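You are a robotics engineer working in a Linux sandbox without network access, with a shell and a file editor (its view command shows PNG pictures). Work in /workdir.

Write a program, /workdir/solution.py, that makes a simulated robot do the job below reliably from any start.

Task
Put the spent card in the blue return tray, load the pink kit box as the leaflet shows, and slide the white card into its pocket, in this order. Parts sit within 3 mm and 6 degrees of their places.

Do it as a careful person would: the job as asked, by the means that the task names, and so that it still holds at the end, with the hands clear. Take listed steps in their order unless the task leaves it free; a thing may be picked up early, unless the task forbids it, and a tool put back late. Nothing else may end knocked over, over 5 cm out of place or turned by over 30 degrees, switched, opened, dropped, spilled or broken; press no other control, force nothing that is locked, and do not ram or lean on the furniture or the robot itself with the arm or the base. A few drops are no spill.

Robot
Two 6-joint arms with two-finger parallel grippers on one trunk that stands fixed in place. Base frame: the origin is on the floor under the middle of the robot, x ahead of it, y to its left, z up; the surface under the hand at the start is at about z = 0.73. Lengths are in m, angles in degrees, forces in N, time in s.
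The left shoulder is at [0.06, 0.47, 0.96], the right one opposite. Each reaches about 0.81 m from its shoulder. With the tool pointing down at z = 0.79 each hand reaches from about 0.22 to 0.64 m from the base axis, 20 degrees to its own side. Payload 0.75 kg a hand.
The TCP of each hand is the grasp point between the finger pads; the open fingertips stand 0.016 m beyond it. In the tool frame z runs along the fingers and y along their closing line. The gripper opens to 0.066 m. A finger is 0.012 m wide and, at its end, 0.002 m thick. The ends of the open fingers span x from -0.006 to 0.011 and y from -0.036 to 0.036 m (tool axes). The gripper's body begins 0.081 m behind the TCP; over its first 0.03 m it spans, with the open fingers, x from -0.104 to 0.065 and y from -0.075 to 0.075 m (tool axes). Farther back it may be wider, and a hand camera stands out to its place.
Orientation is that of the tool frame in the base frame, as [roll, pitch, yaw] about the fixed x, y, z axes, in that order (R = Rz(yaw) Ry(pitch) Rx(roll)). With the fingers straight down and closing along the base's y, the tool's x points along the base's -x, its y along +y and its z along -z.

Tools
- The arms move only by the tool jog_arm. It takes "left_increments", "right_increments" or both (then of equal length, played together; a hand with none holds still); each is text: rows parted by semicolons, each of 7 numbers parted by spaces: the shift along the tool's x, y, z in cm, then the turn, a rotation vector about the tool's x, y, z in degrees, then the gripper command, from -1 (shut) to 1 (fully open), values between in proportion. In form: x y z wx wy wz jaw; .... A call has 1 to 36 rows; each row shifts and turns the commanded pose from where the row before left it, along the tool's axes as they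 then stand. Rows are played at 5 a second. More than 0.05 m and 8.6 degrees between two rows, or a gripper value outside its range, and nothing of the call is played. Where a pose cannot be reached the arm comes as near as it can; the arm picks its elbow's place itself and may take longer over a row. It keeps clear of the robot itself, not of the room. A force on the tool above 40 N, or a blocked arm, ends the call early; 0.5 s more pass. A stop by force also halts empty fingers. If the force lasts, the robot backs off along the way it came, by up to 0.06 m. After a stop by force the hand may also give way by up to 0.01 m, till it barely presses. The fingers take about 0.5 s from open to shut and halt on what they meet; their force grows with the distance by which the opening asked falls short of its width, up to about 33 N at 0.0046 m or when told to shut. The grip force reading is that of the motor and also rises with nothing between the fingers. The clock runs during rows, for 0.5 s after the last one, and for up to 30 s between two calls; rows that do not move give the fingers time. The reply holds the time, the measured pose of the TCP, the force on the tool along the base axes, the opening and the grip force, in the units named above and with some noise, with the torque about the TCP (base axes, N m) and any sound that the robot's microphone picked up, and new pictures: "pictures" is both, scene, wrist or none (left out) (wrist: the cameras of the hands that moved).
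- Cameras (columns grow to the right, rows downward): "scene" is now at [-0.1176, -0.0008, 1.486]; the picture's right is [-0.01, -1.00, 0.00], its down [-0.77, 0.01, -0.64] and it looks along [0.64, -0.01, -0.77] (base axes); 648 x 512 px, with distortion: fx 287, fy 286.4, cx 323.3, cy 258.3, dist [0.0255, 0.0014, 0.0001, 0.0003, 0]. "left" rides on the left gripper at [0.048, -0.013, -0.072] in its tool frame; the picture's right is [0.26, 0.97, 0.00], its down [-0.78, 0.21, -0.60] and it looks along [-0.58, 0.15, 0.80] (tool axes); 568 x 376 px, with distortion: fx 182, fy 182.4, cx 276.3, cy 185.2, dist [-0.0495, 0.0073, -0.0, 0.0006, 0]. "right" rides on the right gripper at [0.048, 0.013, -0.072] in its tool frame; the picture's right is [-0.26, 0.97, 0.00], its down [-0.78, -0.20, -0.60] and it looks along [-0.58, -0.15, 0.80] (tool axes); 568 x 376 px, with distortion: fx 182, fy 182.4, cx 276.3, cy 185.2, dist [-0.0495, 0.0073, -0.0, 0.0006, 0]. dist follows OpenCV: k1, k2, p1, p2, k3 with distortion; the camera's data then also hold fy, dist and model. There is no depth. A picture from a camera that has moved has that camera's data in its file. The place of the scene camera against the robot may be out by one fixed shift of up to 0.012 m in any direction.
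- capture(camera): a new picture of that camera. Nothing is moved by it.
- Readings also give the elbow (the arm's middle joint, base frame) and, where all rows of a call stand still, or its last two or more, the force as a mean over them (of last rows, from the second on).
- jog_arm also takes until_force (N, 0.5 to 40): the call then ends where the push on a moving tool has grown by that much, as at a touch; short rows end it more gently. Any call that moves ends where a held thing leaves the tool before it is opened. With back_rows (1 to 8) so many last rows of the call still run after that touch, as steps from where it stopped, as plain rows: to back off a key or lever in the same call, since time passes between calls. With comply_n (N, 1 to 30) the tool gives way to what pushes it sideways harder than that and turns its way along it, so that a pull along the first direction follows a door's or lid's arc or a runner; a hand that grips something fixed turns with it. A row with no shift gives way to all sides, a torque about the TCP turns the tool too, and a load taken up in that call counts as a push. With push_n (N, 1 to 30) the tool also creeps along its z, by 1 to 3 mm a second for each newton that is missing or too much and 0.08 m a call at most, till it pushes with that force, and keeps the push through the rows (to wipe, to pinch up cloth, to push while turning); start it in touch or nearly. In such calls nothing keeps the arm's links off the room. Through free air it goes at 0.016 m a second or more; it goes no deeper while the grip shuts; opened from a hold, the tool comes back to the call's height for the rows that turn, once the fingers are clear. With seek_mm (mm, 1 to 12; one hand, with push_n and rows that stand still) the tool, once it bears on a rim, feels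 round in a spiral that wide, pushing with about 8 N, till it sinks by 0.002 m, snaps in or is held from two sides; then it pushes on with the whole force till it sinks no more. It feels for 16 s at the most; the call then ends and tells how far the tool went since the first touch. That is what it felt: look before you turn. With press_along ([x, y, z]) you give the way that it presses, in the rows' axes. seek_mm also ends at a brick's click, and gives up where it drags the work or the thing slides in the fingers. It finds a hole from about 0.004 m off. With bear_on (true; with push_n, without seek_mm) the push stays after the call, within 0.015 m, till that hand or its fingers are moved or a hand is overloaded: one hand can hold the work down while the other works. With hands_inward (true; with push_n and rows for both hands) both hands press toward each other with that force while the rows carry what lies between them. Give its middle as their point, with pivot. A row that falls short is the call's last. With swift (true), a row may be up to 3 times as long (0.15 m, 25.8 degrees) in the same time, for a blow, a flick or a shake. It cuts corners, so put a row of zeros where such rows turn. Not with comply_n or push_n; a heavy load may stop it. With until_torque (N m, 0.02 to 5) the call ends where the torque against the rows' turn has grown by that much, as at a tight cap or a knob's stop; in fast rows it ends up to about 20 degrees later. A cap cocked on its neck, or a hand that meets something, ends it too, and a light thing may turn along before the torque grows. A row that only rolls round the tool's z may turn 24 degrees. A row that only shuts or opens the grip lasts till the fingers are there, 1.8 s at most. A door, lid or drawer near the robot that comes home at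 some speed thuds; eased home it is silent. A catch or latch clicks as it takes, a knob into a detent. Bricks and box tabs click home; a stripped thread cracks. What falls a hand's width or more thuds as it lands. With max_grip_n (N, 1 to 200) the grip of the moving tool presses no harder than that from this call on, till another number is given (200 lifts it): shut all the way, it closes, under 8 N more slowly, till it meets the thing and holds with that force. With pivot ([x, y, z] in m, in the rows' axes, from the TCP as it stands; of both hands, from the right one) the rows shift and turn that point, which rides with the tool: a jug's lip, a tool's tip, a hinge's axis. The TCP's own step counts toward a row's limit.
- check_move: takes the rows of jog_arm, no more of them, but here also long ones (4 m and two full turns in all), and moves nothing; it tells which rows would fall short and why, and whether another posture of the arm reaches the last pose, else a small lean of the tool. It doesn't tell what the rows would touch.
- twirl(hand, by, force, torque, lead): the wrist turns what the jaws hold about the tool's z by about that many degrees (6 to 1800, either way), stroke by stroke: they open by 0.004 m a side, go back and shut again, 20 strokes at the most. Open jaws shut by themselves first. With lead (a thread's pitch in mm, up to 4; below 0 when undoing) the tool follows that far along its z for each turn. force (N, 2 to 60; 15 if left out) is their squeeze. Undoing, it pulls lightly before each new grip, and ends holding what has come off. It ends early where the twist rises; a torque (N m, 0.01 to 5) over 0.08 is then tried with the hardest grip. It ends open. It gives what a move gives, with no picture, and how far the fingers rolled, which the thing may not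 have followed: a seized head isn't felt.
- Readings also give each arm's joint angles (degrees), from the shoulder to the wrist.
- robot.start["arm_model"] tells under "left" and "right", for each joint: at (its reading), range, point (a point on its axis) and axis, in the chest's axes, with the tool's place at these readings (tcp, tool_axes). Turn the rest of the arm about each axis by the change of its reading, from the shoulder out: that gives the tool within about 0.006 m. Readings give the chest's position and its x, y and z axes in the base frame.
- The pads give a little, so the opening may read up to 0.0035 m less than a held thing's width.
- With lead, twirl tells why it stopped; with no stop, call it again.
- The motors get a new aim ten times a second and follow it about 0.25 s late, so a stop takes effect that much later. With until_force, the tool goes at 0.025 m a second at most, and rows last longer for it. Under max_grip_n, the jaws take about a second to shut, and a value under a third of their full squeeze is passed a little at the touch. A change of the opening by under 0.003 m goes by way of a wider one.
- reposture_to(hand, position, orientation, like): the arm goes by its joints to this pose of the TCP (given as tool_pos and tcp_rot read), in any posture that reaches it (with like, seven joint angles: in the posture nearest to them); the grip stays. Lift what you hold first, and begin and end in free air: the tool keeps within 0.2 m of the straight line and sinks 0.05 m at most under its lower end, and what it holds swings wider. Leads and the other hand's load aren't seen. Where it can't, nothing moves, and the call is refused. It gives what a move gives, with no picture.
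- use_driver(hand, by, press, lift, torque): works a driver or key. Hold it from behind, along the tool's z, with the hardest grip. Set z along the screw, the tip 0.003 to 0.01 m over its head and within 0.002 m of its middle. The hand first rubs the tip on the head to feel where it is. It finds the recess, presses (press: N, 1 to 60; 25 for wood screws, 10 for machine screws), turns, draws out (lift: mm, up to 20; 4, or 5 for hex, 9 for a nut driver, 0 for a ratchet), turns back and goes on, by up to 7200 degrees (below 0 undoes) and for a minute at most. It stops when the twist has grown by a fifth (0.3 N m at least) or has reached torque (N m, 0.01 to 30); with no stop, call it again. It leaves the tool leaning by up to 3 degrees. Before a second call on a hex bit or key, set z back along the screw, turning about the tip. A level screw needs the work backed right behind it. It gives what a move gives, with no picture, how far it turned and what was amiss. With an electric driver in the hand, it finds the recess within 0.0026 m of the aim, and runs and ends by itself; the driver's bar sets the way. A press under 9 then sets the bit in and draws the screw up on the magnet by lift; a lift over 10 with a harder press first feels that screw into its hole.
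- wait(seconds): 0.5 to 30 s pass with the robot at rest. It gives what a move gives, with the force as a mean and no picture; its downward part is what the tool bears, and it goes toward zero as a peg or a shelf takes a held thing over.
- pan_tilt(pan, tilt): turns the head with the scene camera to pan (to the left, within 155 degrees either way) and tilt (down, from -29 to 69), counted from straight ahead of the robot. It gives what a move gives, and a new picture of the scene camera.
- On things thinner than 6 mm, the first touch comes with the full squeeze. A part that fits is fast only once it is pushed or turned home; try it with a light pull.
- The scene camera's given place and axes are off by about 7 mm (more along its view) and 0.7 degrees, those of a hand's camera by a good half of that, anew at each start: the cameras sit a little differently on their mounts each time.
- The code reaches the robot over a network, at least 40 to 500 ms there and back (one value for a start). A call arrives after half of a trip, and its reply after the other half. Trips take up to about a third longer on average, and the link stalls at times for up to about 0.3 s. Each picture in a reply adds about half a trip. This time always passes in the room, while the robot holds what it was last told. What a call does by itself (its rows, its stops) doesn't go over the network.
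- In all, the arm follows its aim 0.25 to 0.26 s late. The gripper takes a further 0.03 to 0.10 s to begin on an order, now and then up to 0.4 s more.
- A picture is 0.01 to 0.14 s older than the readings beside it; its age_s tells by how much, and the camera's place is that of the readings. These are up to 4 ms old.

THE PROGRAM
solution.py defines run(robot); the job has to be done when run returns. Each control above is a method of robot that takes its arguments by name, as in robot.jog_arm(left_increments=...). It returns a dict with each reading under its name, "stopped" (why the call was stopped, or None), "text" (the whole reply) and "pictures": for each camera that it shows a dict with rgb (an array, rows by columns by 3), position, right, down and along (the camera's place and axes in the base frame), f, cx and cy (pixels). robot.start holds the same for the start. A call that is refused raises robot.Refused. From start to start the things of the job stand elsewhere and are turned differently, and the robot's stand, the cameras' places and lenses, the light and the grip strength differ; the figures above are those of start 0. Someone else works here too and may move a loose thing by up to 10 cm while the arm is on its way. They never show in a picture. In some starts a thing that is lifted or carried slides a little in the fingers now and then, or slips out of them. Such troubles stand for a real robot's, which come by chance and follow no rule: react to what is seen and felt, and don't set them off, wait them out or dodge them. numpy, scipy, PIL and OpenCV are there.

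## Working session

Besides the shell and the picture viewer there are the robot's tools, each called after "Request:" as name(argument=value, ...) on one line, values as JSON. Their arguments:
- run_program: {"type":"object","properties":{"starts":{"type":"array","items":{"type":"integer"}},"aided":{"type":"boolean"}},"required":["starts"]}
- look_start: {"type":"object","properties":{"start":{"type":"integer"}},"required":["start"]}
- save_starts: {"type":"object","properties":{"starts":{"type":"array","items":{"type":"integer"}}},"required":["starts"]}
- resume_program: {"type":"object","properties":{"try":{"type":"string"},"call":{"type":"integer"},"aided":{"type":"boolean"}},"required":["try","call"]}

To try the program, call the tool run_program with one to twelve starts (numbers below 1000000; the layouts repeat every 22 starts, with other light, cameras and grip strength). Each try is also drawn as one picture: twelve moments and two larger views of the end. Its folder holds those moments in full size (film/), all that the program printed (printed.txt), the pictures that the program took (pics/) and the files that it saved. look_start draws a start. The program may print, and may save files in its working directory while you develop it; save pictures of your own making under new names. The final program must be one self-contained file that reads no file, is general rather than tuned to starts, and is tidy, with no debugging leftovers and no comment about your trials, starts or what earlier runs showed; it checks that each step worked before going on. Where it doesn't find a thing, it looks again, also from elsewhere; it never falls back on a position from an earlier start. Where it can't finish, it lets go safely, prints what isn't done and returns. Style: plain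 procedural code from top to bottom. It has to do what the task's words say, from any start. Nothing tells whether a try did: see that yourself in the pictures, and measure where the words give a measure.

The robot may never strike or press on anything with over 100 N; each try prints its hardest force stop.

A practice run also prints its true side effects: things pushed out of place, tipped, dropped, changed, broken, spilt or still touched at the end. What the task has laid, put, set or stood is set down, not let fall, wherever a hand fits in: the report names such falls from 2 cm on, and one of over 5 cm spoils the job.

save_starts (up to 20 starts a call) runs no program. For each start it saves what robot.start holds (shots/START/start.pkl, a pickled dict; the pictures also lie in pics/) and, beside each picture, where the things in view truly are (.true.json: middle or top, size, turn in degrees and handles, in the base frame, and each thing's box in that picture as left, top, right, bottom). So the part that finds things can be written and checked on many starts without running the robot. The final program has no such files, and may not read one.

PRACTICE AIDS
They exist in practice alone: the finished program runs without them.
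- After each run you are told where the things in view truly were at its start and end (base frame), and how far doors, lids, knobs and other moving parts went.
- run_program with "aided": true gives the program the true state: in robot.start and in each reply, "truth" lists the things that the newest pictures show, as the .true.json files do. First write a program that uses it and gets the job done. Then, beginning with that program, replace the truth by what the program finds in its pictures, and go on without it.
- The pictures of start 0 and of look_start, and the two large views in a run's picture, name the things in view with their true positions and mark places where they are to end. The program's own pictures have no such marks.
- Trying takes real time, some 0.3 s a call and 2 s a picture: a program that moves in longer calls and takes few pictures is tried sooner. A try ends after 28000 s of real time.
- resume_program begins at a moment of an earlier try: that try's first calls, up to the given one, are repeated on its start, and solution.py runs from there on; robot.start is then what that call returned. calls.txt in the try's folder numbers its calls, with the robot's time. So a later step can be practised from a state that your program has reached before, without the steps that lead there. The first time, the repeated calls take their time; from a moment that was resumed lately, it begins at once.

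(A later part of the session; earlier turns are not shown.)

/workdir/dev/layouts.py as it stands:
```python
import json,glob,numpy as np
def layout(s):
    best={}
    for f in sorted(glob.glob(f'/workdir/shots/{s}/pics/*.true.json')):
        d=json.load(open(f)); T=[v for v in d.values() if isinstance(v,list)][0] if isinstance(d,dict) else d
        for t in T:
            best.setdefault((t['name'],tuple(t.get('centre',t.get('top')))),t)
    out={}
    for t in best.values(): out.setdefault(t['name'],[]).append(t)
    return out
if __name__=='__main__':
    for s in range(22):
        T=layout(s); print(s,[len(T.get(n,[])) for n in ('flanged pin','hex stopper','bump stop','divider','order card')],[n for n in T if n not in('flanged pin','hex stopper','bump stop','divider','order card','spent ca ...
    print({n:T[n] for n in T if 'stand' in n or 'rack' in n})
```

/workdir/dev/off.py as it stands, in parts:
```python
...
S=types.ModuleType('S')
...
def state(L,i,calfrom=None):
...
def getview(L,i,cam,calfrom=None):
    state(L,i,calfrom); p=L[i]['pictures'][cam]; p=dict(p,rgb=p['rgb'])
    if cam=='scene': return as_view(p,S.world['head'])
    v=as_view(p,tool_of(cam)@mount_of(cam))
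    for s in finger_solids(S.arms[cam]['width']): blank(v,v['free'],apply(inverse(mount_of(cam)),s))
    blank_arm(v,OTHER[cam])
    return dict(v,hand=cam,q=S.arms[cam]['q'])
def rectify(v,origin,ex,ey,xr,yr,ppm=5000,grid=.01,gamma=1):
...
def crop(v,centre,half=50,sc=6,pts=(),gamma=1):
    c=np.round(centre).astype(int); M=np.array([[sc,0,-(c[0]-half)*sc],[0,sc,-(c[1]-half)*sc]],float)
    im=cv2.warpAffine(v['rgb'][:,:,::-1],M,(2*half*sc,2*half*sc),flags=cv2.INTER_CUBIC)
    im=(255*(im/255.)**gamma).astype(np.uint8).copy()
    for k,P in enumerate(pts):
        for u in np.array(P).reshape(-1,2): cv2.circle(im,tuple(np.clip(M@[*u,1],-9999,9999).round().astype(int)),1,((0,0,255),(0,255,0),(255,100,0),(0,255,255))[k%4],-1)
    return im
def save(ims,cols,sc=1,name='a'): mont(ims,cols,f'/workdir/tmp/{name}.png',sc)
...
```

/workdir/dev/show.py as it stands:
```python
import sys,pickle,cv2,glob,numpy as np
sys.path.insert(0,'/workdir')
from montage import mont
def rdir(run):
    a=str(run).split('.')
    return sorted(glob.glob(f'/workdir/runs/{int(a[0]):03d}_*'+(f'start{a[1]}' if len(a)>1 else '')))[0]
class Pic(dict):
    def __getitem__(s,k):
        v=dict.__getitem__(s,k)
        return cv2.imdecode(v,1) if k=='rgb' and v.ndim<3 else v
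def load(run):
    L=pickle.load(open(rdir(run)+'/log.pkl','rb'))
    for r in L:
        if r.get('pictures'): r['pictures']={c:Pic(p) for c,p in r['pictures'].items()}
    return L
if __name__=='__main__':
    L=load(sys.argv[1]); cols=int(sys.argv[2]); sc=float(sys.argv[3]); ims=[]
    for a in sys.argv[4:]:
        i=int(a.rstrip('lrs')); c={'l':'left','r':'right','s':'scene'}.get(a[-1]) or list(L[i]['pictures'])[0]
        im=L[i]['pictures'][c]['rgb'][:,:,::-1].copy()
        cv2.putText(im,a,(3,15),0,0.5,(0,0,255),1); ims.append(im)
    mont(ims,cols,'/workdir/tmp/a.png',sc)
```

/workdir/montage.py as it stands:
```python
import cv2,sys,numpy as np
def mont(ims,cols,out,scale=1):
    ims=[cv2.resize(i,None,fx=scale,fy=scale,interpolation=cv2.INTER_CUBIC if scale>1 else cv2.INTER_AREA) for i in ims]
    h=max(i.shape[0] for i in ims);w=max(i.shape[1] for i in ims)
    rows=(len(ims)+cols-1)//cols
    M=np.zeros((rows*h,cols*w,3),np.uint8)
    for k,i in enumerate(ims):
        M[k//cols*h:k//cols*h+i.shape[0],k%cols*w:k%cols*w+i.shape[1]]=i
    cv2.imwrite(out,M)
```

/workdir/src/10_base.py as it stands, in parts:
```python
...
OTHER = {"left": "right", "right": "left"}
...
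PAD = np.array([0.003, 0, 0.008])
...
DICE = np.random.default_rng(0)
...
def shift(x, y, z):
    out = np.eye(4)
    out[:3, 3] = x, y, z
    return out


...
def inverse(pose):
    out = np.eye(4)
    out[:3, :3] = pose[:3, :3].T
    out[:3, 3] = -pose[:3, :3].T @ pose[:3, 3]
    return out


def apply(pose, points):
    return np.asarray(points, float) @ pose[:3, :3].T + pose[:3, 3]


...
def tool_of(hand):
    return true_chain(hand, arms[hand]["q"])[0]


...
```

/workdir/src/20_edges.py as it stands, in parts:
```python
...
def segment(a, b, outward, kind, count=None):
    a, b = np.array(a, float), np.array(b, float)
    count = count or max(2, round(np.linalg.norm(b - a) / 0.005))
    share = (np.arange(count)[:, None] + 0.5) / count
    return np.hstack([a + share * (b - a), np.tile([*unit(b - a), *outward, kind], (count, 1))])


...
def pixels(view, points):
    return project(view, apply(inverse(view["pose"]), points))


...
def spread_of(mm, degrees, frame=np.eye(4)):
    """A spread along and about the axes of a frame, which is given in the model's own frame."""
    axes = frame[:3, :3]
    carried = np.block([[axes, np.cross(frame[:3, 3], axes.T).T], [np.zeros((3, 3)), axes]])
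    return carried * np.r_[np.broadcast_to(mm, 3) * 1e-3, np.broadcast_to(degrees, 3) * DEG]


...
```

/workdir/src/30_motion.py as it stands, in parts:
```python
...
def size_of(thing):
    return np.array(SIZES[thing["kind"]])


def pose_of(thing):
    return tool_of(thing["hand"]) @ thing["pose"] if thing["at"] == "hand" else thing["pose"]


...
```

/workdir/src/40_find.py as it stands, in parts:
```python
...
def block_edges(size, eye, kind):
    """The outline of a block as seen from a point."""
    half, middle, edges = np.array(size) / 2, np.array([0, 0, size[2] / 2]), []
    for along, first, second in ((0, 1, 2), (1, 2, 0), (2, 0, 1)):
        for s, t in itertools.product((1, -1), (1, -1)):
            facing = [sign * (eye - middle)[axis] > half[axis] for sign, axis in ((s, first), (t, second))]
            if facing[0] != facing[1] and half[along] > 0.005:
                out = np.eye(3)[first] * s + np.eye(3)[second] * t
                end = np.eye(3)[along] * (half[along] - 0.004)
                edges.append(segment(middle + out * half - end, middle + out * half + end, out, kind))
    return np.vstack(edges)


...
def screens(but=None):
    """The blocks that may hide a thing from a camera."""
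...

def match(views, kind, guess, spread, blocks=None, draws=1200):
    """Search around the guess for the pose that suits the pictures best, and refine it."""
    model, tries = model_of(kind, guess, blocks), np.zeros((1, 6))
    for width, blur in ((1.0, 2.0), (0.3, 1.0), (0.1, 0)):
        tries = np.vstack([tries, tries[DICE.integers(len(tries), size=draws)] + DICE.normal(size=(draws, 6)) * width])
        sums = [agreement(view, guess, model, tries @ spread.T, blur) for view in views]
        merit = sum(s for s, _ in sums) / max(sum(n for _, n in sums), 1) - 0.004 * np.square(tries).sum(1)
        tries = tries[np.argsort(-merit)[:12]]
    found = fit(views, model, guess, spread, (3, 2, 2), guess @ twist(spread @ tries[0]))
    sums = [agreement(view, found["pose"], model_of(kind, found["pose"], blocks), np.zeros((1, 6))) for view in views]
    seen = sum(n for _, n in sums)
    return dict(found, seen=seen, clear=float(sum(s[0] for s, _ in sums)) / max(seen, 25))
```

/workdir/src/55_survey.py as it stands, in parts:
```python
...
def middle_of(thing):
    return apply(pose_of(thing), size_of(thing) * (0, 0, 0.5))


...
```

View /workdir/tmp/a.png

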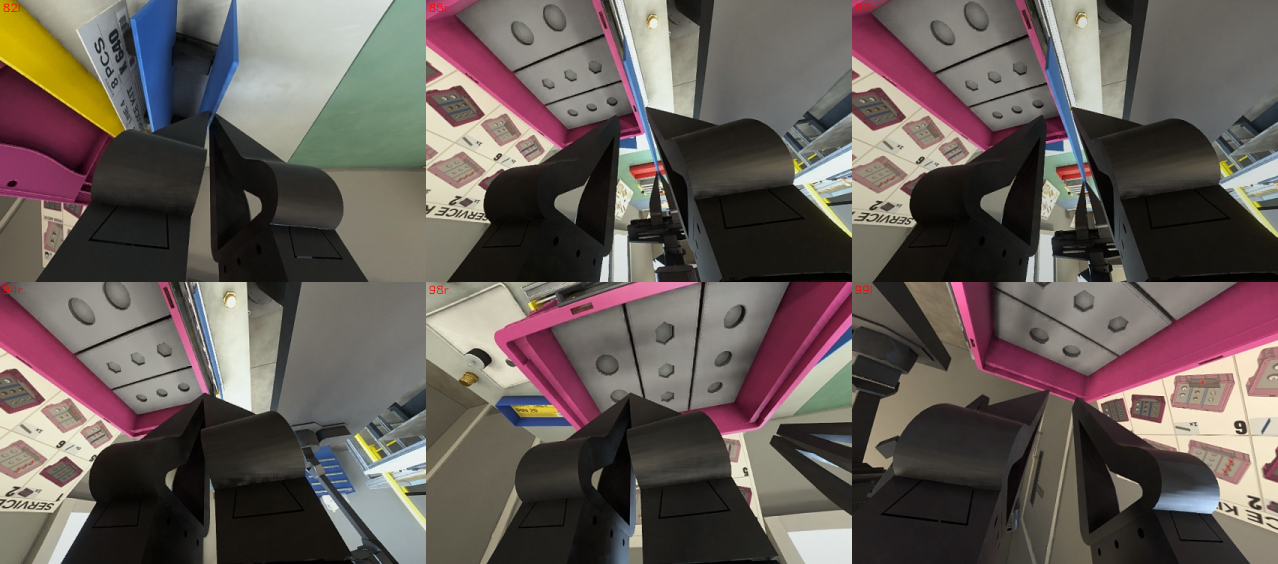

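```bash
cd /workdir && python3 - <<'EOF'
import sys; sys.path.insert(0,'dev')
from off import *
L=load('14.6')
for i in (81,83,86,88,91,93): print(i,[t for t in L[i].get('truth',[]) if t['name'] in('divider',)][:2])
L=load('14.1')
ims=[]
for i,c in ((182,'left'),(183,'right'),(186,'left'),(187,'right')):
    v=getview(L,i,c)
    for y in (0.105,-0.105):
        ims.append(crop(v,pixels(v,np.array([-0.152,y,0.18])),32,5))
save(ims,4)
for i in (181,185,198,225): print([t for t in L[i].get('truth',[]) if t['name'] in('order card',)])
EOF
```

```text
81 [{'name': 'divider', 'centre': [0.58, 0.33, 0.805], 'size': [0.003, 0.262, 0.096], 'yaw': -118.0, 'tilt': 0, 'foot_top_z': [0.757, 0.854]}, {'name': 'divider', 'centre': [0.561, 0.283, 0.786], 'size': [0.003, 0.262, 0.096], 'yaw': -117.0, 'tilt': 0, 'foot_top_z': [0.738, 0.834]}]
83 [{'name': 'divider', 'centre': [0.351, 0.004, 1.021], 'size': [0.003, 0.262, 0.096], 'yaw': 179.0, 'tilt': 4, 'foot_top_z': [0.964, 1.077]}, {'name': 'divider', 'centre': [0.561, 0.283, 0.786], 'size': [0.003, 0.262, 0.096], 'yaw': -117.0, 'tilt': 0, 'foot_top_z': [0.738, 0.834]}]
86 [{'name': 'divider', 'centre': [0.351, 0.003, 1.021], 'size': [0.003, 0.262, 0.096], 'yaw': 179.0, 'tilt': 4, 'foot_top_z': [0.965, 1.078]}, {'name': 'divider', 'centre': [0.561, 0.283, 0.786], 'size': [0.003, 0.262, 0.096], 'yaw': -117.0, 'tilt': 0, 'foot_top_z': [0.738, 0.834]}]
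88 [{'name': 'divider', 'centre': [0.351, 0.003, 1.021], 'size': [0.003, 0.262, 0.096], 'yaw': 179.0, 'tilt': 4, 'foot_top_z': [0.965, 1.078]}, {'name': 'divider', 'centre': [0.561, 0.283, 0.786], 'size': [0.003, 0.262, 0.096], 'yaw': -117.0, 'tilt': 0, 'foot_top_z': [0.738, 0.834]}]
91 [{'name': 'divider', 'centre': [0.351, 0.003, 0.818], 'size': [0.003, 0.262, 0.096], 'yaw': 180.0, 'tilt': 0, 'foot_top_z': [0.77, 0.866]}, {'name': 'divider', 'centre': [0.561, 0.283, 0.786], 'size': [0.003, 0.262, 0.096], 'yaw': -117.0, 'tilt': 0, 'foot_top_z': [0.738, 0.834]}]
93 [{'name': 'divider', 'centre': [0.351, 0.003, 0.818], 'size': [0.003, 0.262, 0.096], 'yaw': 180.0, 'tilt': 0, 'foot_top_z': [0.77, 0.866]}, {'name': 'divider', 'centre': [0.561, 0.283, 0.786], 'size': [0.003, 0.262, 0.096], 'yaw': -117.0, 'tilt': 0, 'foot_top_z': [0.738, 0.834]}]
[{'name': 'order card', 'centre': [0.366, 0.038, 0.946], 'size': [0.21, 0.001, 0.074], 'yaw': -90.0, 'tilt': 3, 'foot_top_z': [0.908, 0.984]}]
[{'name': 'order card', 'centre': [0.367, 0.036, 0.939], 'size': [0.21, 0.001, 0.074], 'yaw': -90.0, 'tilt': 4, 'foot_top_z': [0.896, 0.982]}]
[{'name': 'order card', 'centre': [0.366, 0.037, 0.937], 'size': [0.21, 0.001, 0.074], 'yaw': -90.0, 'tilt': 5, 'foot_top_z': [0.891, 0.983]}]
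[{'name': 'order card', 'centre': [0.365, 0.033, 0.938], 'size': [0.21, 0.001, 0.074], 'yaw': -90.0, 'tilt': 9, 'foot_top_z': [0.886, 0.99]}]
```

View /workdir/tmp/a.png

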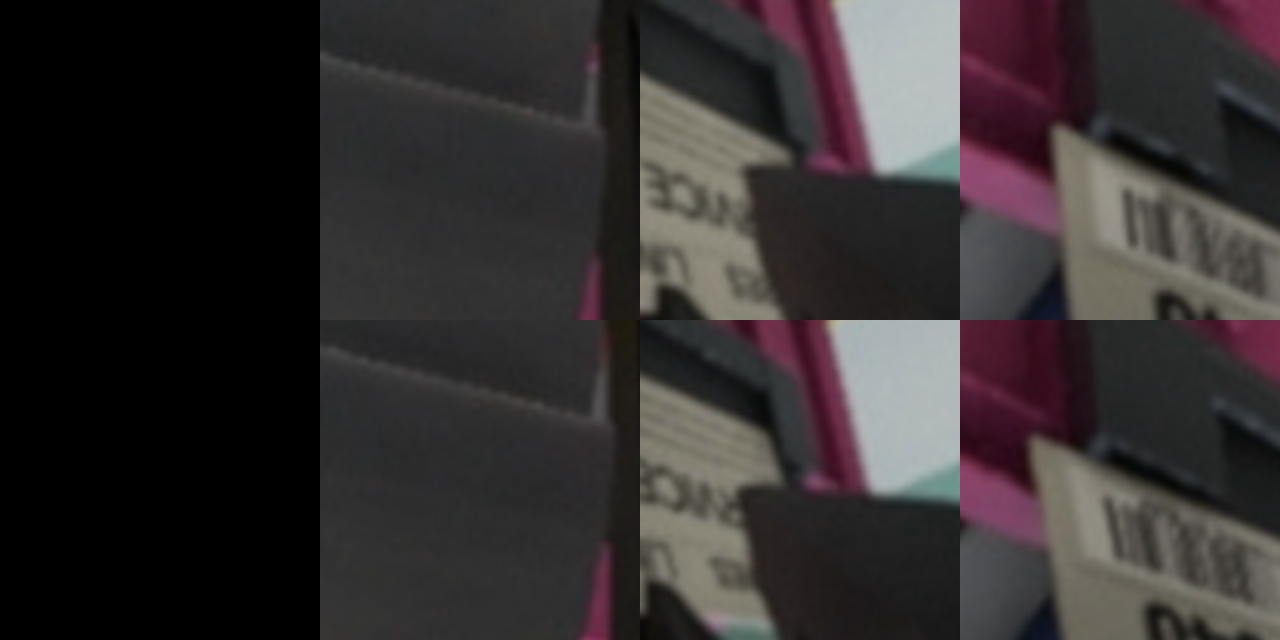

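```bash
cd /workdir && cat > dev/inhand.py <<'EOF'
import sys; sys.path.insert(0,'/workdir/dev')
from off import *
NAMES={'pin':'flanged pin','stopper':'hex stopper','white card':'order card'}
def origin(L):
    T0=L[0].get('truth0') or L[0]['truth']; c=[t for t in T0 if t['name']=='spent card'][0]; return np.array(c['centre'])*[1,1,0]+[.152,0,.73]
if __name__=='__main__':
  for run in sys.argv[1:]:
    L=load(run); B=origin(L); print(run); last=None
    for i,r in enumerate(L):
        if r['call']!='jog_arm' or not r.get('truth'): continue
        held=[t for t in r['things'] if t['at']=='hand']
        if not held: continue
        state(L,i); t=[t for t in S.things if t['at']=='hand'][0]; tool=tool_of(t['hand']); m=middle_of(t)
        c=[np.array(x['centre'])-B for x in r['truth'] if x['name']==NAMES.get(t['kind'],t['kind']) and 'centre' in x]
        if not c: continue
        c=min(c,key=lambda p:np.linalg.norm(p-m)); P=pose_of(t)
        if np.linalg.norm(c-m)>0.06: continue
        pad=P[:3,:3].T@(apply(tool,PAD)-c); e=P[:3,:3].T@(c-m)
        if last is None or np.abs(np.r_[pad,e]-last).max()>0.002:
            print(' ',i,'%.0fs'%r['t'],t['kind'],t['hand'][0],r['tag'][5:40],'pad-centre',(pad*1e3).round().astype(int),'true-est',(e*1e3).round().astype(int),r['stopped'] or '')
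            last=np.r_[pad,e]
EOF
python3 dev/inhand.py 14.6 14.5 14.1 14.4 | cut -c1-150
```

```text
14.6
  50 108s spent card r follow<glide<take<return_spent_card pad-centre [ 6  1 26] true-est [-6 -1  1] 
  52 115s spent card r follow<travel<hover<lay_card<return pad-centre [ 9  1 25] true-est [-9  0  1] 
  81 162s divider l follow<glide<take<fill pad-centre [-88  -2  51] true-est [ -6   2 -15] 
  83 168s divider l follow<travel<hover<put<fill pad-centre [-84  -1  56] true-est [ -5   1 -20] 
  86 176s divider l follow<glide<take<fill pad-centre [-85   0  57] true-est [-10   1 -20] 
14.5
  50 119s spent card r follow<glide<take<return_spent_card pad-centre [-68   0  26] true-est [9 0 0] 
  52 126s spent card r follow<travel<hover<lay_card<return pad-centre [-61  -1  33] true-est [-5  1 -9] 
  55 129s spent card r follow<glide<settle<lay_card<return pad-centre [-64   0  27] true-est [-3  0 -2] 
  79 178s divider l follow<glide<take<fill pad-centre [-71  -1  39] true-est [-4  1 -3] 
14.1
  49 116s spent card r follow<glide<take<return_spent_card pad-centre [-59   0  29] true-est [ 0  0 -2] 
  51 124s spent card r follow<travel<hover<lay_card<return pad-centre [-59  -1  32] true-est [ 0  1 -6] 
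  54 127s spent card r follow<glide<settle<lay_card<return pad-centre [-62  -2  29] true-est [ 3  3 -3] 
  81 176s divider l follow<glide<take<fill pad-centre [96  1 36] true-est [ 0 -1  0] 
  83 186s divider l follow<travel<hover<put<fill pad-centre [94  2 39] true-est [ 2 -2 -2] 
  89 196s divider l follow<glide<settle<lower<put<fill pad-centre [95  1 36] true-est [ 1 -1 -2] 
  95 203s divider l follow<glide<settle<lower<put<fill pad-centre [95 -1 36] true-est [1 2 1] 
  107 218s divider l follow<glide<settle<lower<put<fill pad-centre [95 -1 35] true-est [2 1 3] 
  130 257s divider l follow<glide<take<fill pad-centre [ 8  0 35] true-est [-9  0  1] 
  137 275s divider l follow<glide<settle<lower<put<fill pad-centre [ 8  0 35] true-est [0 0 0] 
  142 280s divider l follow<glide<settle<lower<put<fill pad-centre [ 9  1 35] true-est [-1 -2 -3] 
  150 291s divider l follow<glide<settle<lower<put<fill pad-centre [ 9  0 35] true-est [0 0 0] 
  154 296s divider l follow<glide<lower<put<fill pad-centre [ 8  0 35] true-est [0 1 4] 
  168 322s white card l follow<glide<take<fill pad-centre [12  0 29] true-est [-12   0  -2] 
  176 339s white card l follow<glide<settle<lower<put<fill pad-centre [10  0 37] true-est [-10   0  -8] 
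  180 343s white card l follow<glide<settle<lower<put<fill pad-centre [13  0 36] true-est [-13   0   0] 
  198 364s white card l follow<glide<lower<put<fill pad-centre [15 -1 35] true-est [-15   1   1] 
  201 369s white card l follow<glide<lower<put<fill pad-centre [13  1 36] true-est [-13   0   1] 
  218 391s white card l follow<glide<settle<lower<put<fill pad-centre [11  0 35] true-est [-12   1   1] 
  225 400s white card l follow<glide<lower<put<fill pad-centre [16 -1 33] true-est [-18   2   3] 
14.4
  49 108s spent card r follow<glide<take<return_spent_card pad-centre [-28   0  26] true-est [-3  0 -1] 
  51 117s spent card r follow<travel<hover<lay_card<return pad-centre [-31   2  26] true-est [ 0 -2 -1] 
  81 166s divider l follow<glide<take<fill pad-centre [94  3 35] true-est [ 1 -2  0] 
  83 172s divider l follow<travel<hover<put<fill pad-centre [93  0 37] true-est [ 2  0 -1] 
  86 180s divider l follow<glide<take<fill pad-centre [93 -1 37] true-est [ 5 -1  0] 
  90 185s divider r grip<let_go<take<fill pad-centre [-62   0  39] true-est [ 6  0 -2] 
  94 199s divider r follow<travel<hover<put<fill pad-centre [-60   0  39] true-est [ 4  0 -2] 
  99 206s divider r follow<glide<settle<lower<put<fill pad-centre [-61   0  38] true-est [ 0  0 -1] 
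  113 223s divider r follow<glide<lower<put<fill pad-centre [-60   0  39] true-est [-3  1 -2] 
  116 226s divider r follow<glide<lower<put<fill pad-centre [-61   0  37] true-est [-2  0 -2] 
  130 250s divider l follow<glide<take<fill pad-centre [96 -1 37] true-est [-1  1 -2] 
  132 258s divider l follow<travel<hover<put<fill pad-centre [93  1 42] true-est [ 2 -2 -6] 
  137 266s divider l follow<glide<settle<lower<put<fill pad-centre [96 -1 37] true-est [ 0  1 -1] 
  172 313s white card l follow<glide<take<fill pad-centre [ 3 -3 29] true-est [-4  3 -2] 
  174 320s white card l follow<travel<hover<put<fill pad-centre [ 2  1 30] true-est [-2 -2 -3] 
  179 328s white card l follow<glide<settle<lower<put<fill pad-centre [ 3  0 30] true-est [ 1  0 -2] 
```

```bash
cd /workdir && python3 - <<'EOF'
import sys; sys.path.insert(0,'dev')
from off import *
for run in ('14.5','13.0','13.3','13.4','13.6','13.8','13.13'):
    L=load(run); J=[r for r in L if r['call']=='jog_arm']
    if not J[-1]['stopped']: continue
    h=OTHER[list(J[-1]['args'])[0].split('_')[0]]
    print(run,h,J[-1]['stopped'],len(J[-1]['args'][OTHER[h]+'_increments'].split(';')))
    for r in J[-5:]: print('  ',r['t'],list(r['args'])[0],r[h+'_tool_pos'],r[h+'_contact_force'],r[h+'_moment'])
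    ev=[(r['t'],r['tag'].split('<')[1],[t['kind'] for t in r['things'] if t['at']=='hand']) for r in J if r['tag'].startswith('play<grip<take')]
    print('   grips',[(e[0]) for e in ev],'stop',J[-1]['t'])
EOF
```

```text
14.5 right stopped in row 9 (left hand): the held thing left the tool; the commanded pose is now the measured one 36
   172.3 left_increments [0.3248, -0.4956, 1.0795] [4.1, 0.5, 1.6] [0.0, -0.04, -0.03]
   173.4 left_increments [0.3247, -0.4956, 1.0795] [4.2, 0.3, 1.6] [0.0, 0.02, -0.04]
   175.3 left_increments [0.3245, -0.4956, 1.0795] [4.4, -0.2, 1.9] [-0.02, -0.07, -0.01]
   177.7 left_increments [0.3243, -0.4956, 1.0795] [3.0, -0.6, 1.2] [0.01, -0.04, -0.04]
   181.7 left_increments [0.3238, -0.4959, 1.0793] [1.0, 0.9, 1.4] [-0.03, 0.1, -0.01]
   grips [116.1, 175.3] stop 181.7
13.6 right stopped in row 27 (left hand): the held thing left the tool; the commanded pose is now the measured one 27
   429.3 left_increments [0.3279, -0.4962, 1.0758] [3.9, 1.0, 1.0] [-0.03, 0.06, 0.01]
   430.5 left_increments [0.3278, -0.4963, 1.0759] [3.7, -0.7, 0.3] [0.0, 0.03, -0.05]
   432.3 left_increments [0.3277, -0.4963, 1.0759] [2.6, -0.9, 0.9] [0.0, -0.01, -0.03]
   433.8 left_increments [0.3275, -0.4962, 1.076] [3.6, -0.6, 0.1] [-0.03, 0.02, -0.02]
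   441.7 left_increments [0.3273, -0.4961, 1.0762] [1.4, 0.4, 1.2] [-0.04, 0.17, -0.03]
   grips [144.5, 194.8, 241.8, 286.9, 333.1, 378.2, 432.3] stop 441.7
13.8 left stopped in row 9 (right hand): the held thing left the tool; the commanded pose is now the measured one 10
   189.8 right_increments [0.3346, 0.5046, 1.081] [0.3, -0.1, 0.0] [0.0, 0.02, 0.05]
   191.4 right_increments [0.3346, 0.5046, 1.081] [1.1, -0.6, 0.0] [-0.02, 0.0, -0.01]
   192.9 right_increments [0.3345, 0.5046, 1.081] [0.5, -0.2, 0.0] [0.03, -0.01, 0.03]
   202.2 right_increments [0.3345, 0.5046, 1.0811] [1.0, 0.4, -0.9] [0.03, -0.01, 0.04]
   204.5 right_increments [0.3345, 0.5046, 1.0811] [-0.5, 0.3, 0.5] [0.01, 0.01, 0.01]
   grips [142.3, 191.4] stop 204.5
13.13 left stopped in row 11 (right hand): the held thing left the tool; the commanded pose is now the measured one 27
   574.7 right_increments [0.3391, 0.5114, 1.0803] [0.2, 0.2, -0.1] [-0.03, 0.01, 0.01]
   575.6 right_increments [0.3391, 0.5114, 1.0803] [0.1, 0.8, 0.1] [0.02, 0.01, 0.0]
   577.4 right_increments [0.3391, 0.5114, 1.0803] [0.2, -0.9, 0.3] [-0.03, -0.01, -0.04]
   579.0 right_increments [0.3391, 0.5114, 1.0803] [0.7, 0.5, -0.5] [-0.02, 0.02, -0.05]
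   582.9 right_increments [0.3391, 0.5114, 1.0803] [-0.1, -0.7, 0.3] [-0.01, -0.06, 0.0]
   grips [149.3, 208.0, 252.1, 292.9, 331.1, 375.5, 418.9, 453.4, 496.2, 536.6, 577.4] stop 582.9
```

```bash
cd /workdir && cat > dev/slides.py <<'EOF'
import sys; sys.path.insert(0,'/workdir/dev')
from off import *
from inhand import origin,NAMES
for run in sys.argv[1:]:
    L=load(run); B=origin(L); print(run); line=None; last=None
    for i,r in enumerate(L):
        if r['call']!='jog_arm' or not r.get('truth'): continue
        held=[t for t in r['things'] if t['at']=='hand']
        if not held or 'let_go' in r['tag'] or (held[0]['kind']=='spent card' and r[held[0]['hand']+'_finger_force']<5):
            if line: print('  ',line); line=None
            continue
        state(L,i); t=[t for t in S.things if t['at']=='hand'][0]; tool=tool_of(t['hand']); m=middle_of(t)
        c=[np.array(x['centre'])-B for x in r['truth'] if x['name']==NAMES.get(t['kind'],t['kind']) and 'centre' in x]
        if not line: line='%d %s %s:'%(i,t['kind'],t['hand'][0])
        if not c: continue
        c=min(c,key=lambda p:np.linalg.norm(p-m)); P=pose_of(t)
        line+=' %s%d'%('T' if 'travel' in r['tag'] else '',round((P[:3,:3].T@(apply(tool,PAD)-c))[2]*1e3))+('!' if r['stopped'] else '')
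    if line: print('  ',line)
EOF
python3 dev/slides.py 13.0 13.3 13.4 13.6 13.8 13.13 | cut -c1-150
```

```text
13.0
   63 spent card r: 29 T33 32 33 33 33 33 33 33 32
   94 pin r: 15 T16 15 16 15
   111 pin l: 13 T12 26 14 14 13 14 13 13 13 13 14 14
   139 pin r: 14 T12 13 12 12
   157 pin l: 15 T14 13 14 14
   176 pin r: 11 T11 T11 10 11 11 10 11 11
13.3
   63 spent card r: 28 T28 27 28 27 28 28 27
13.4
   63 spent card r: 29 T28 T29 29 29 29
   89 pin r: 16 T16 T16 17 16 17 16
   108 pin l: 13 T14 13 14 13 14 13 13 14 13 13
   133 pin r: 11 T13 T14 13 13 13
   152 pin l: 13 T12 13 13 12 12 12 12 13
   175 pin r: 16 T14 T16 17 16 17 16 16 15 15 16 15 15 16 15 15 15 15 15 16 15 15 15 15 15 16
13.6
   63 spent card r: 24 T25 25 24 25 24 24 24
   92 pin r: 17 T18 14 14 14 15 14 14 15 15 15 15
   120 pin r: 14 T13 T13 14 14 14 13 14 12
   144 pin r: 14 T14 T13 14 13 14 14 14 14 13
   168 stopper r: 7 T7 T7 7 7 7 8 7 7 7 7
   194 stopper r: 8 T5 T6 6 6 8 6 6 6 5 5 5
   221 stopper l: 8 T26!
13.8
   64 spent card r: 27 T28 T28 28 28 28 28 27
   92 pin r: 18 T16 T25!
13.13
   63 spent card r: 26 T23 22 23 22 23 23 23 23 22 23
   95 pin l: 15 T11 27 14 13 13 13 14 12 12
   119 pin r: 13 T14 15 14
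   135 pin l: 15 T13 12 13 13 13
   155 pin r: 14 T16 T16 16 16 16 16
   174 pin l: 15 T14 14 14 15 15 14 14 14
   197 stopper r: 8 T13 12 12 12
   215 stopper r: 6 T6 T7 7 7 7 7 7 7 6 7 6
   240 stopper r: 7 T6 6 6 6 6 6 6 6 6
   264 bump stop r: 15 T17 17 17 18 18 17 17 17 17 17 17
   290 bump stop r: 20 T209!
```

```bash
cd /workdir && python3 - <<'EOF'
import sys; sys.path.insert(0,'dev')
from off import *
from layouts import layout
ims=[]
for run in ('14.1','12.19'):
    L=load(run); i=[k for k,r in enumerate(L) if r['tag'].startswith('head_view')][0]
    v=getview(L,i,'scene'); ims.append(rectify(v,(0,0,0),(0,-1,0),(1,0,0),(-0.7,0.7),(-0.42,0.36),900,0.1))
save(ims,1,0.9)
for s in range(22):
    T=layout(s); B=np.array(T['spent card'][0]['centre'])*[1,1,0]+[.152,0,.73]
    print(s,B[:2],T['picking tray'][0]['centre']-B,T['picking tray'][0]['size'],T['picking tray'][0]['yaw'],(T['blue return tray'][0]['top']-B)[:2],(np.mean([t['centre'] for t in T['divider']],0)-B)[:2])
EOF
```

```text
0 [0.57 0.  ] [-0.1  -0.36  0.01] [0.215, 0.185, 0.01] -90.0 [ 0.14 -0.41] [-0.09  0.4 ]
1 [0.52 0.05] [-0.1  -0.36  0.01] [0.215, 0.185, 0.01] -90.0 [ 0.14 -0.4 ] [0.06 0.41]
2 [ 0.57 -0.05] [-0.1  -0.36  0.01] [0.215, 0.185, 0.01] -90.0 [ 0.15 -0.39] [0.01 0.4 ]
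3 [0.52 0.05] [-0.1  -0.38  0.01] [0.215, 0.185, 0.01] -93.0 [ 0.18 -0.37] [0.08 0.36]
4 [0.57 0.  ] [-0.1  -0.36  0.01] [0.215, 0.185, 0.01] -90.0 [ 0.08 -0.39] [0.01 0.41]
5 [0.57 0.05] [-0.1  -0.36  0.01] [0.215, 0.185, 0.01] -90.0 [ 0.11 -0.41] [-0.12  0.39]
6 [ 0.52 -0.05] [-0.1  -0.36  0.01] [0.215, 0.185, 0.01] -90.0 [ 0.1  -0.41] [0.05 0.36]
7 [0.52 0.05] [-0.1  -0.36  0.01] [0.215, 0.185, 0.01] -90.0 [ 0.15 -0.36] [-0.09  0.37]Traceback (most recent call last):
  File "<stdin>", line 11, in <module>
KeyError: 'picking tray'
```

View /workdir/tmp/a.png

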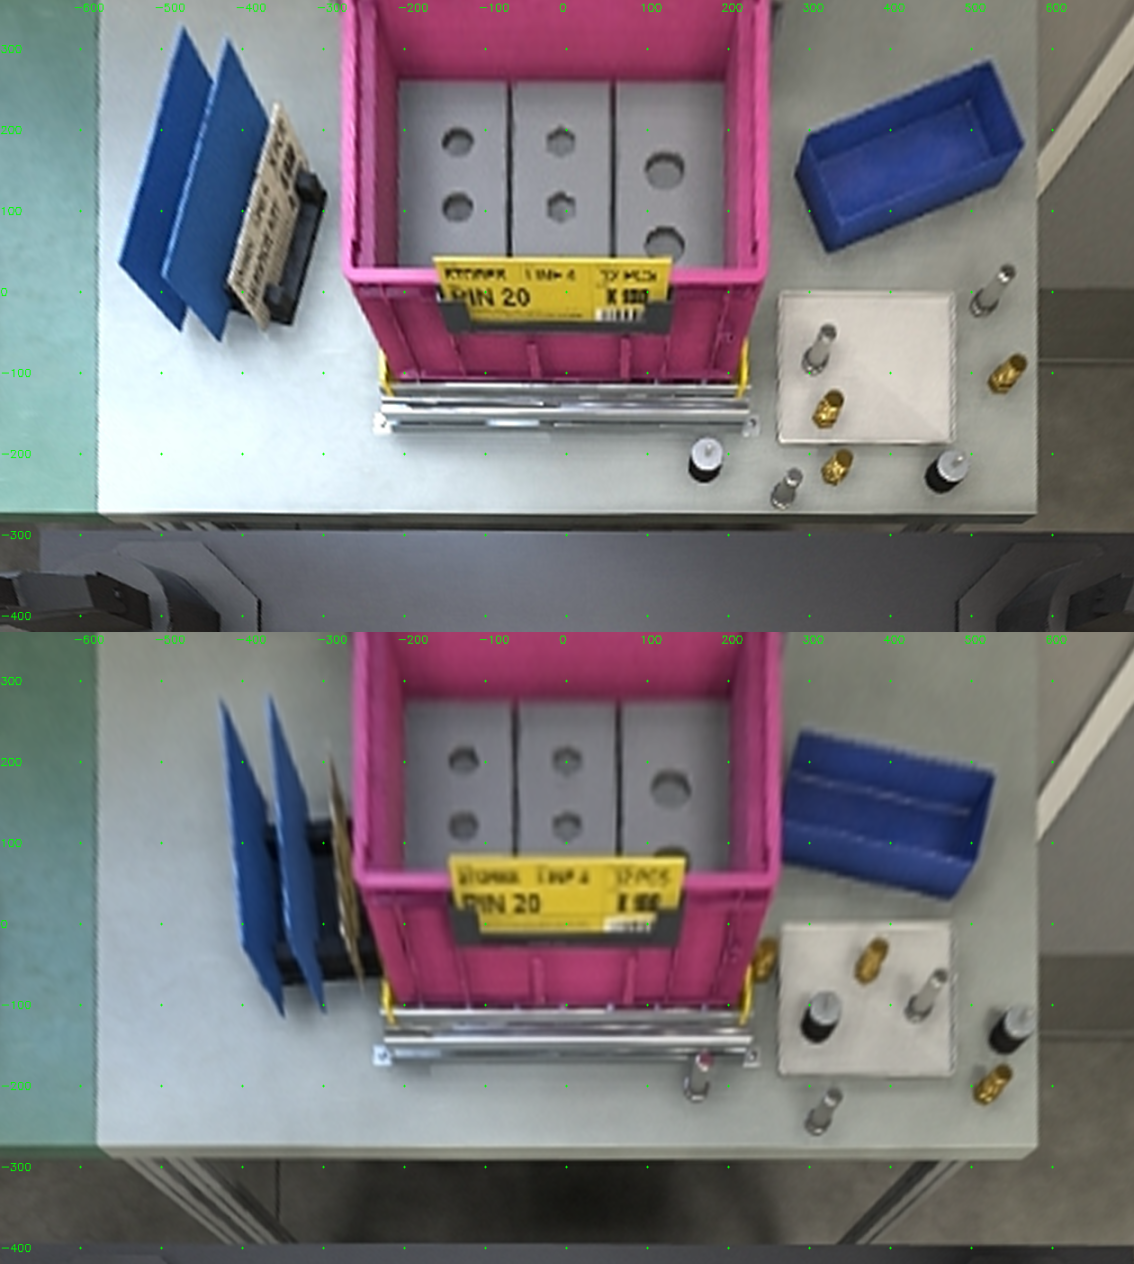

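```bash
cd /workdir && python3 - <<'EOF'
p='src/40_find.py'; s=open(p).read()
s=s.replace("edges.append(segment(middle + out * half - end, middle + out * half + end, out, kind))",
"edges.append(segment(middle + out * half - end, middle + out * half + end, out, kind, int(18 + 120 * half[along])))")
s=s.replace("""    for width, blur in ((1.0, 2.0), (0.3, 1.0), (0.1, 0)):
        tries = np.vstack([tries, tries[DICE.integers(len(tries), size=draws)] + DICE.normal(size=(draws, 6)) * width])
""","""    for width, share, blur in ((0.8, 1, 2.0), (1.5, 0.3, 2.0), (0.3, 0.7, 1.0), (0.1, 1, 0)):
        steps = np.clip(DICE.standard_t(4, (draws, 6)), -4, 4) * (DICE.random((draws, 6)) < share) * width
        tries = np.vstack([tries, tries[DICE.integers(len(tries), size=draws)] + steps])
""")
s=s.replace("- 0.004 * np.square(tries).sum(1)","- 0.02 * np.log1p(np.square(tries) / 5).sum(1)")
s=s.replace("draws=1200","draws=900")
open(p,'w').write(s)
EOF
cat > dev/t5.py <<'EOF'
import sys,time; sys.path.insert(0,'/workdir/dev')
from off import *
from inhand import origin,NAMES
for run in sys.argv[1:]:
    L=load(run); B=origin(L); i=0; print(run)
    while i<len(L):
        r=L[i]
        if r['call']=='capture' and 'check_hold' in r['tag']:
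            idx=[i]
            while i+1<len(L) and L[i+1]['call']=='capture' and 'check_hold' in L[i+1]['tag']: i+=1; idx.append(i)
            views=[getview(L,k,L[k]['args']['camera'],min(i+1,len(L)-1)) for k in idx]
            t=[t for t in S.things if t['at']=='hand'][0]
            T=[x for x in L[i].get('truth',[]) if x['name']==NAMES.get(t['kind'],t['kind']) and 'centre' in x]
            if T:
                m=middle_of(t); c=min([np.array(x['centre'])-B for x in T],key=lambda p:np.linalg.norm(p-m)); P=pose_of(t)
                pads=inverse(t['pose'])@shift(*PAD); t0=time.time()
                f=match(views,t['kind'],P,spread_of((4,.7,4),(1,3,1.5),pads),screens(t))
                e=P[:3,:3].T@(c-apply(f['pose'],size_of(t)*(0,0,.5)))
                print(' ',i,t['kind'],len(views),'before',(P[:3,:3].T@(c-m)*1e3).round().astype(int),'after',(e*1e3).round().astype(int),'%.2f %d %.1fs'%(f['clear'],f['seen'],time.time()-t0))
        i+=1
EOF
python3 dev/t5.py 14.1 14.6 14.4 | cut -c1-100 | awk 'NR<200' | paste - - | column -t -s$'\t'
```

```text
bash: column: command not found
```

```bash
cd /workdir && python3 dev/t5.py 14.1 14.6 14.4 | sed 's/  */ /g;s/before//;s/after/>/' | paste - - -
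```

```text
14.1	 50 spent card 1  [ 0 0 -3] > [ 0 0 -2] 0.89 36 0.7s	 53 spent card 1  [ 0 1 -7] > [ 6 2 -5] 0.86 38 0.6s
 61 spent card 1  [ 2 4 -2] > [ 1 4 -4] 0.94 36 0.7s	 82 divider 1  [ 0 -1 0] > [ 1 -1 0] 0.97 38 0.5s	 88 divider 2  [ 2 -1 -1] > [2 0 0] 0.90 93 1.0s
 94 divider 2  [ 1 0 -1] > [1 1 1] 0.91 113 1.8s	 102 divider 2  [2 2 1] > [ 2 2 -1] 0.87 111 1.2s	 106 divider 2  [ 1 1 -1] > [1 1 3] 0.96 120 1.2s
 114 divider 2  [2 0 3] > [1 1 3] 0.98 68 1.4s	 118 divider 2  [1 1 2] > [1 0 2] 0.99 41 0.6s	 131 divider 1  [-9 0 1] > [-8 0 1] 0.56 18 0.8s
 136 divider 2  [-8 0 0] > [1 0 0] 0.90 73 1.4s	 141 divider 2  [ 0 -1 -1] > [ 0 0 -1] 0.87 82 1.5s	 146 divider 2  [-1 -2 -4] > [-1 -1 -4] 0.81 87 1.9s
 149 divider 2  [ 0 -1 -3] > [ 0 0 -3] 0.89 87 1.3s	 153 divider 2  [-1 0 1] > [0 0 3] 0.89 47 0.7s	 156 divider 2  [0 1 4] > [0 1 3] 0.90 36 0.9s
 169 white card 1  [-12 0 -1] > [-12 0 -1] 0.70 19 0.4s	 174 white card 2  [-13 0 -3] > [ 1 0 -1] 0.82 75 0.7s	 179 white card 2  [-11 0 -8] > [ 1 0 -1] 0.94 84 0.7s
 183 white card 2  [-12 0 0] > [ 1 0 -1] 0.93 87 0.7s	 187 white card 2  [-14 1 0] > [ 0 0 -1] 0.93 90 0.7s	 190 white card 2  [-13 -1 1] > [0 1 0] 0.91 78 0.8s
 197 white card 2  [-13 1 0] > [0 0 0] 0.92 85 0.6s	 200 white card 2  [-15 1 1] > [0 0 1] 0.94 88 0.9s	 203 white card 2  [-13 0 1] > [0 1 0] 0.92 81 0.6s
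 210 white card 2  [-14 1 0] > [0 0 0] 0.95 87 1.3s	 214 white card 2  [-15 1 1] > [1 0 0] 0.93 92 1.0s	 217 white card 2  [-12 0 0] > [0 1 0] 0.90 80 1.4s
 224 white card 2  [-12 1 0] > [1 1 1] 0.91 85 1.7s	 227 white card 2  [-18 1 3] > [-11 1 2] 0.79 92 1.3s	14.6
 51 spent card 1  [-7 0 1] > [-6 0 -1] 0.80 21 0.8s	 54 spent card 1  [-10 0 0] > [-10 -1 0] 0.79 21 0.9s	 62 spent card 1  [-10 -1 0] > [-10 1 0] 0.81 21 0.6s
 82 divider 1  [ -6 2 -14] > [ 0 2 -12] 0.85 42 0.8s	 94 divider 1  [ -7 -5 -224] > [ 0 -8 -226] 0.74 36 1.2s	 99 divider 2  [ 167 -106 -157] > [ 169 -111 -145] 0.34 119 2.5s
14.4	 50 spent card 1  [-3 0 -1] > [-3 0 -2] 0.79 21 1.6s	 54 spent card 1  [ 0 -2 -1] > [ 0 -2 -1] 0.82 21 1.4s
 62 spent card 1  [-1 -2 -2] > [-1 -2 -2] 0.74 21 1.5s	 82 divider 1  [ 1 -2 0] > [ 2 -2 1] 0.94 37 1.5s	 93 divider 1  [ 6 -1 -2] > [ 6 0 -2] 0.93 25 1.2s
 98 divider 2  [ 4 0 -2] > [-1 0 -1] 0.89 113 2.8s	 103 divider 2  [-1 0 0] > [-1 0 -1] 0.86 114 2.7s	 108 divider 2  [-1 0 -2] > [-1 1 -1] 0.84 129 3.6s
 111 divider 2  [ 0 0 -2] > [-1 0 1] 0.89 122 4.5s	 115 divider 2  [-3 1 -2] > [-1 1 -1] 0.94 53 2.9s	 118 divider 2  [-2 0 -2] > [-2 1 2] 0.94 58 2.6s
 131 divider 1  [-2 1 -2] > [-2 0 -3] 0.93 37 0.8s	 136 divider 2  [ 1 -1 -4] > [1 0 0] 0.93 111 0.8s	 141 divider 2  [ 1 0 -1] > [ 1 0 -1] 0.88 115 0.8s
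 148 divider 2  [ 0 1 -1] > [ 0 1 -1] 0.84 120 0.8s	 151 divider 2  [ 0 0 -1] > [ 0 1 -1] 0.94 124 0.8s	 156 divider 2  [ 1 1 -1] > [ 1 1 -1] 0.95 70 0.7s
 160 divider 2  [1 1 0] > [1 1 2] 0.95 59 1.8s	 173 white card 1  [-4 3 -2] > [-4 3 -2] 0.90 24 1.0s	 178 white card 2  [-3 -1 -2] > [ 1 -1 -1] 0.84 90 0.8s
 185 white card 2  [ 0 0 -2] > [ 0 0 -1] 0.83 99 0.8s	 191 white card 2  [1 0 0] > [1 0 0] 0.86 102 0.8s	 194 white card 2  [ 1 0 -1] > [ 0 0 -1] 0.88 103 0.8s
 198 white card 2  [0 0 0] > [0 0 0] 0.81 61 0.9s		
```

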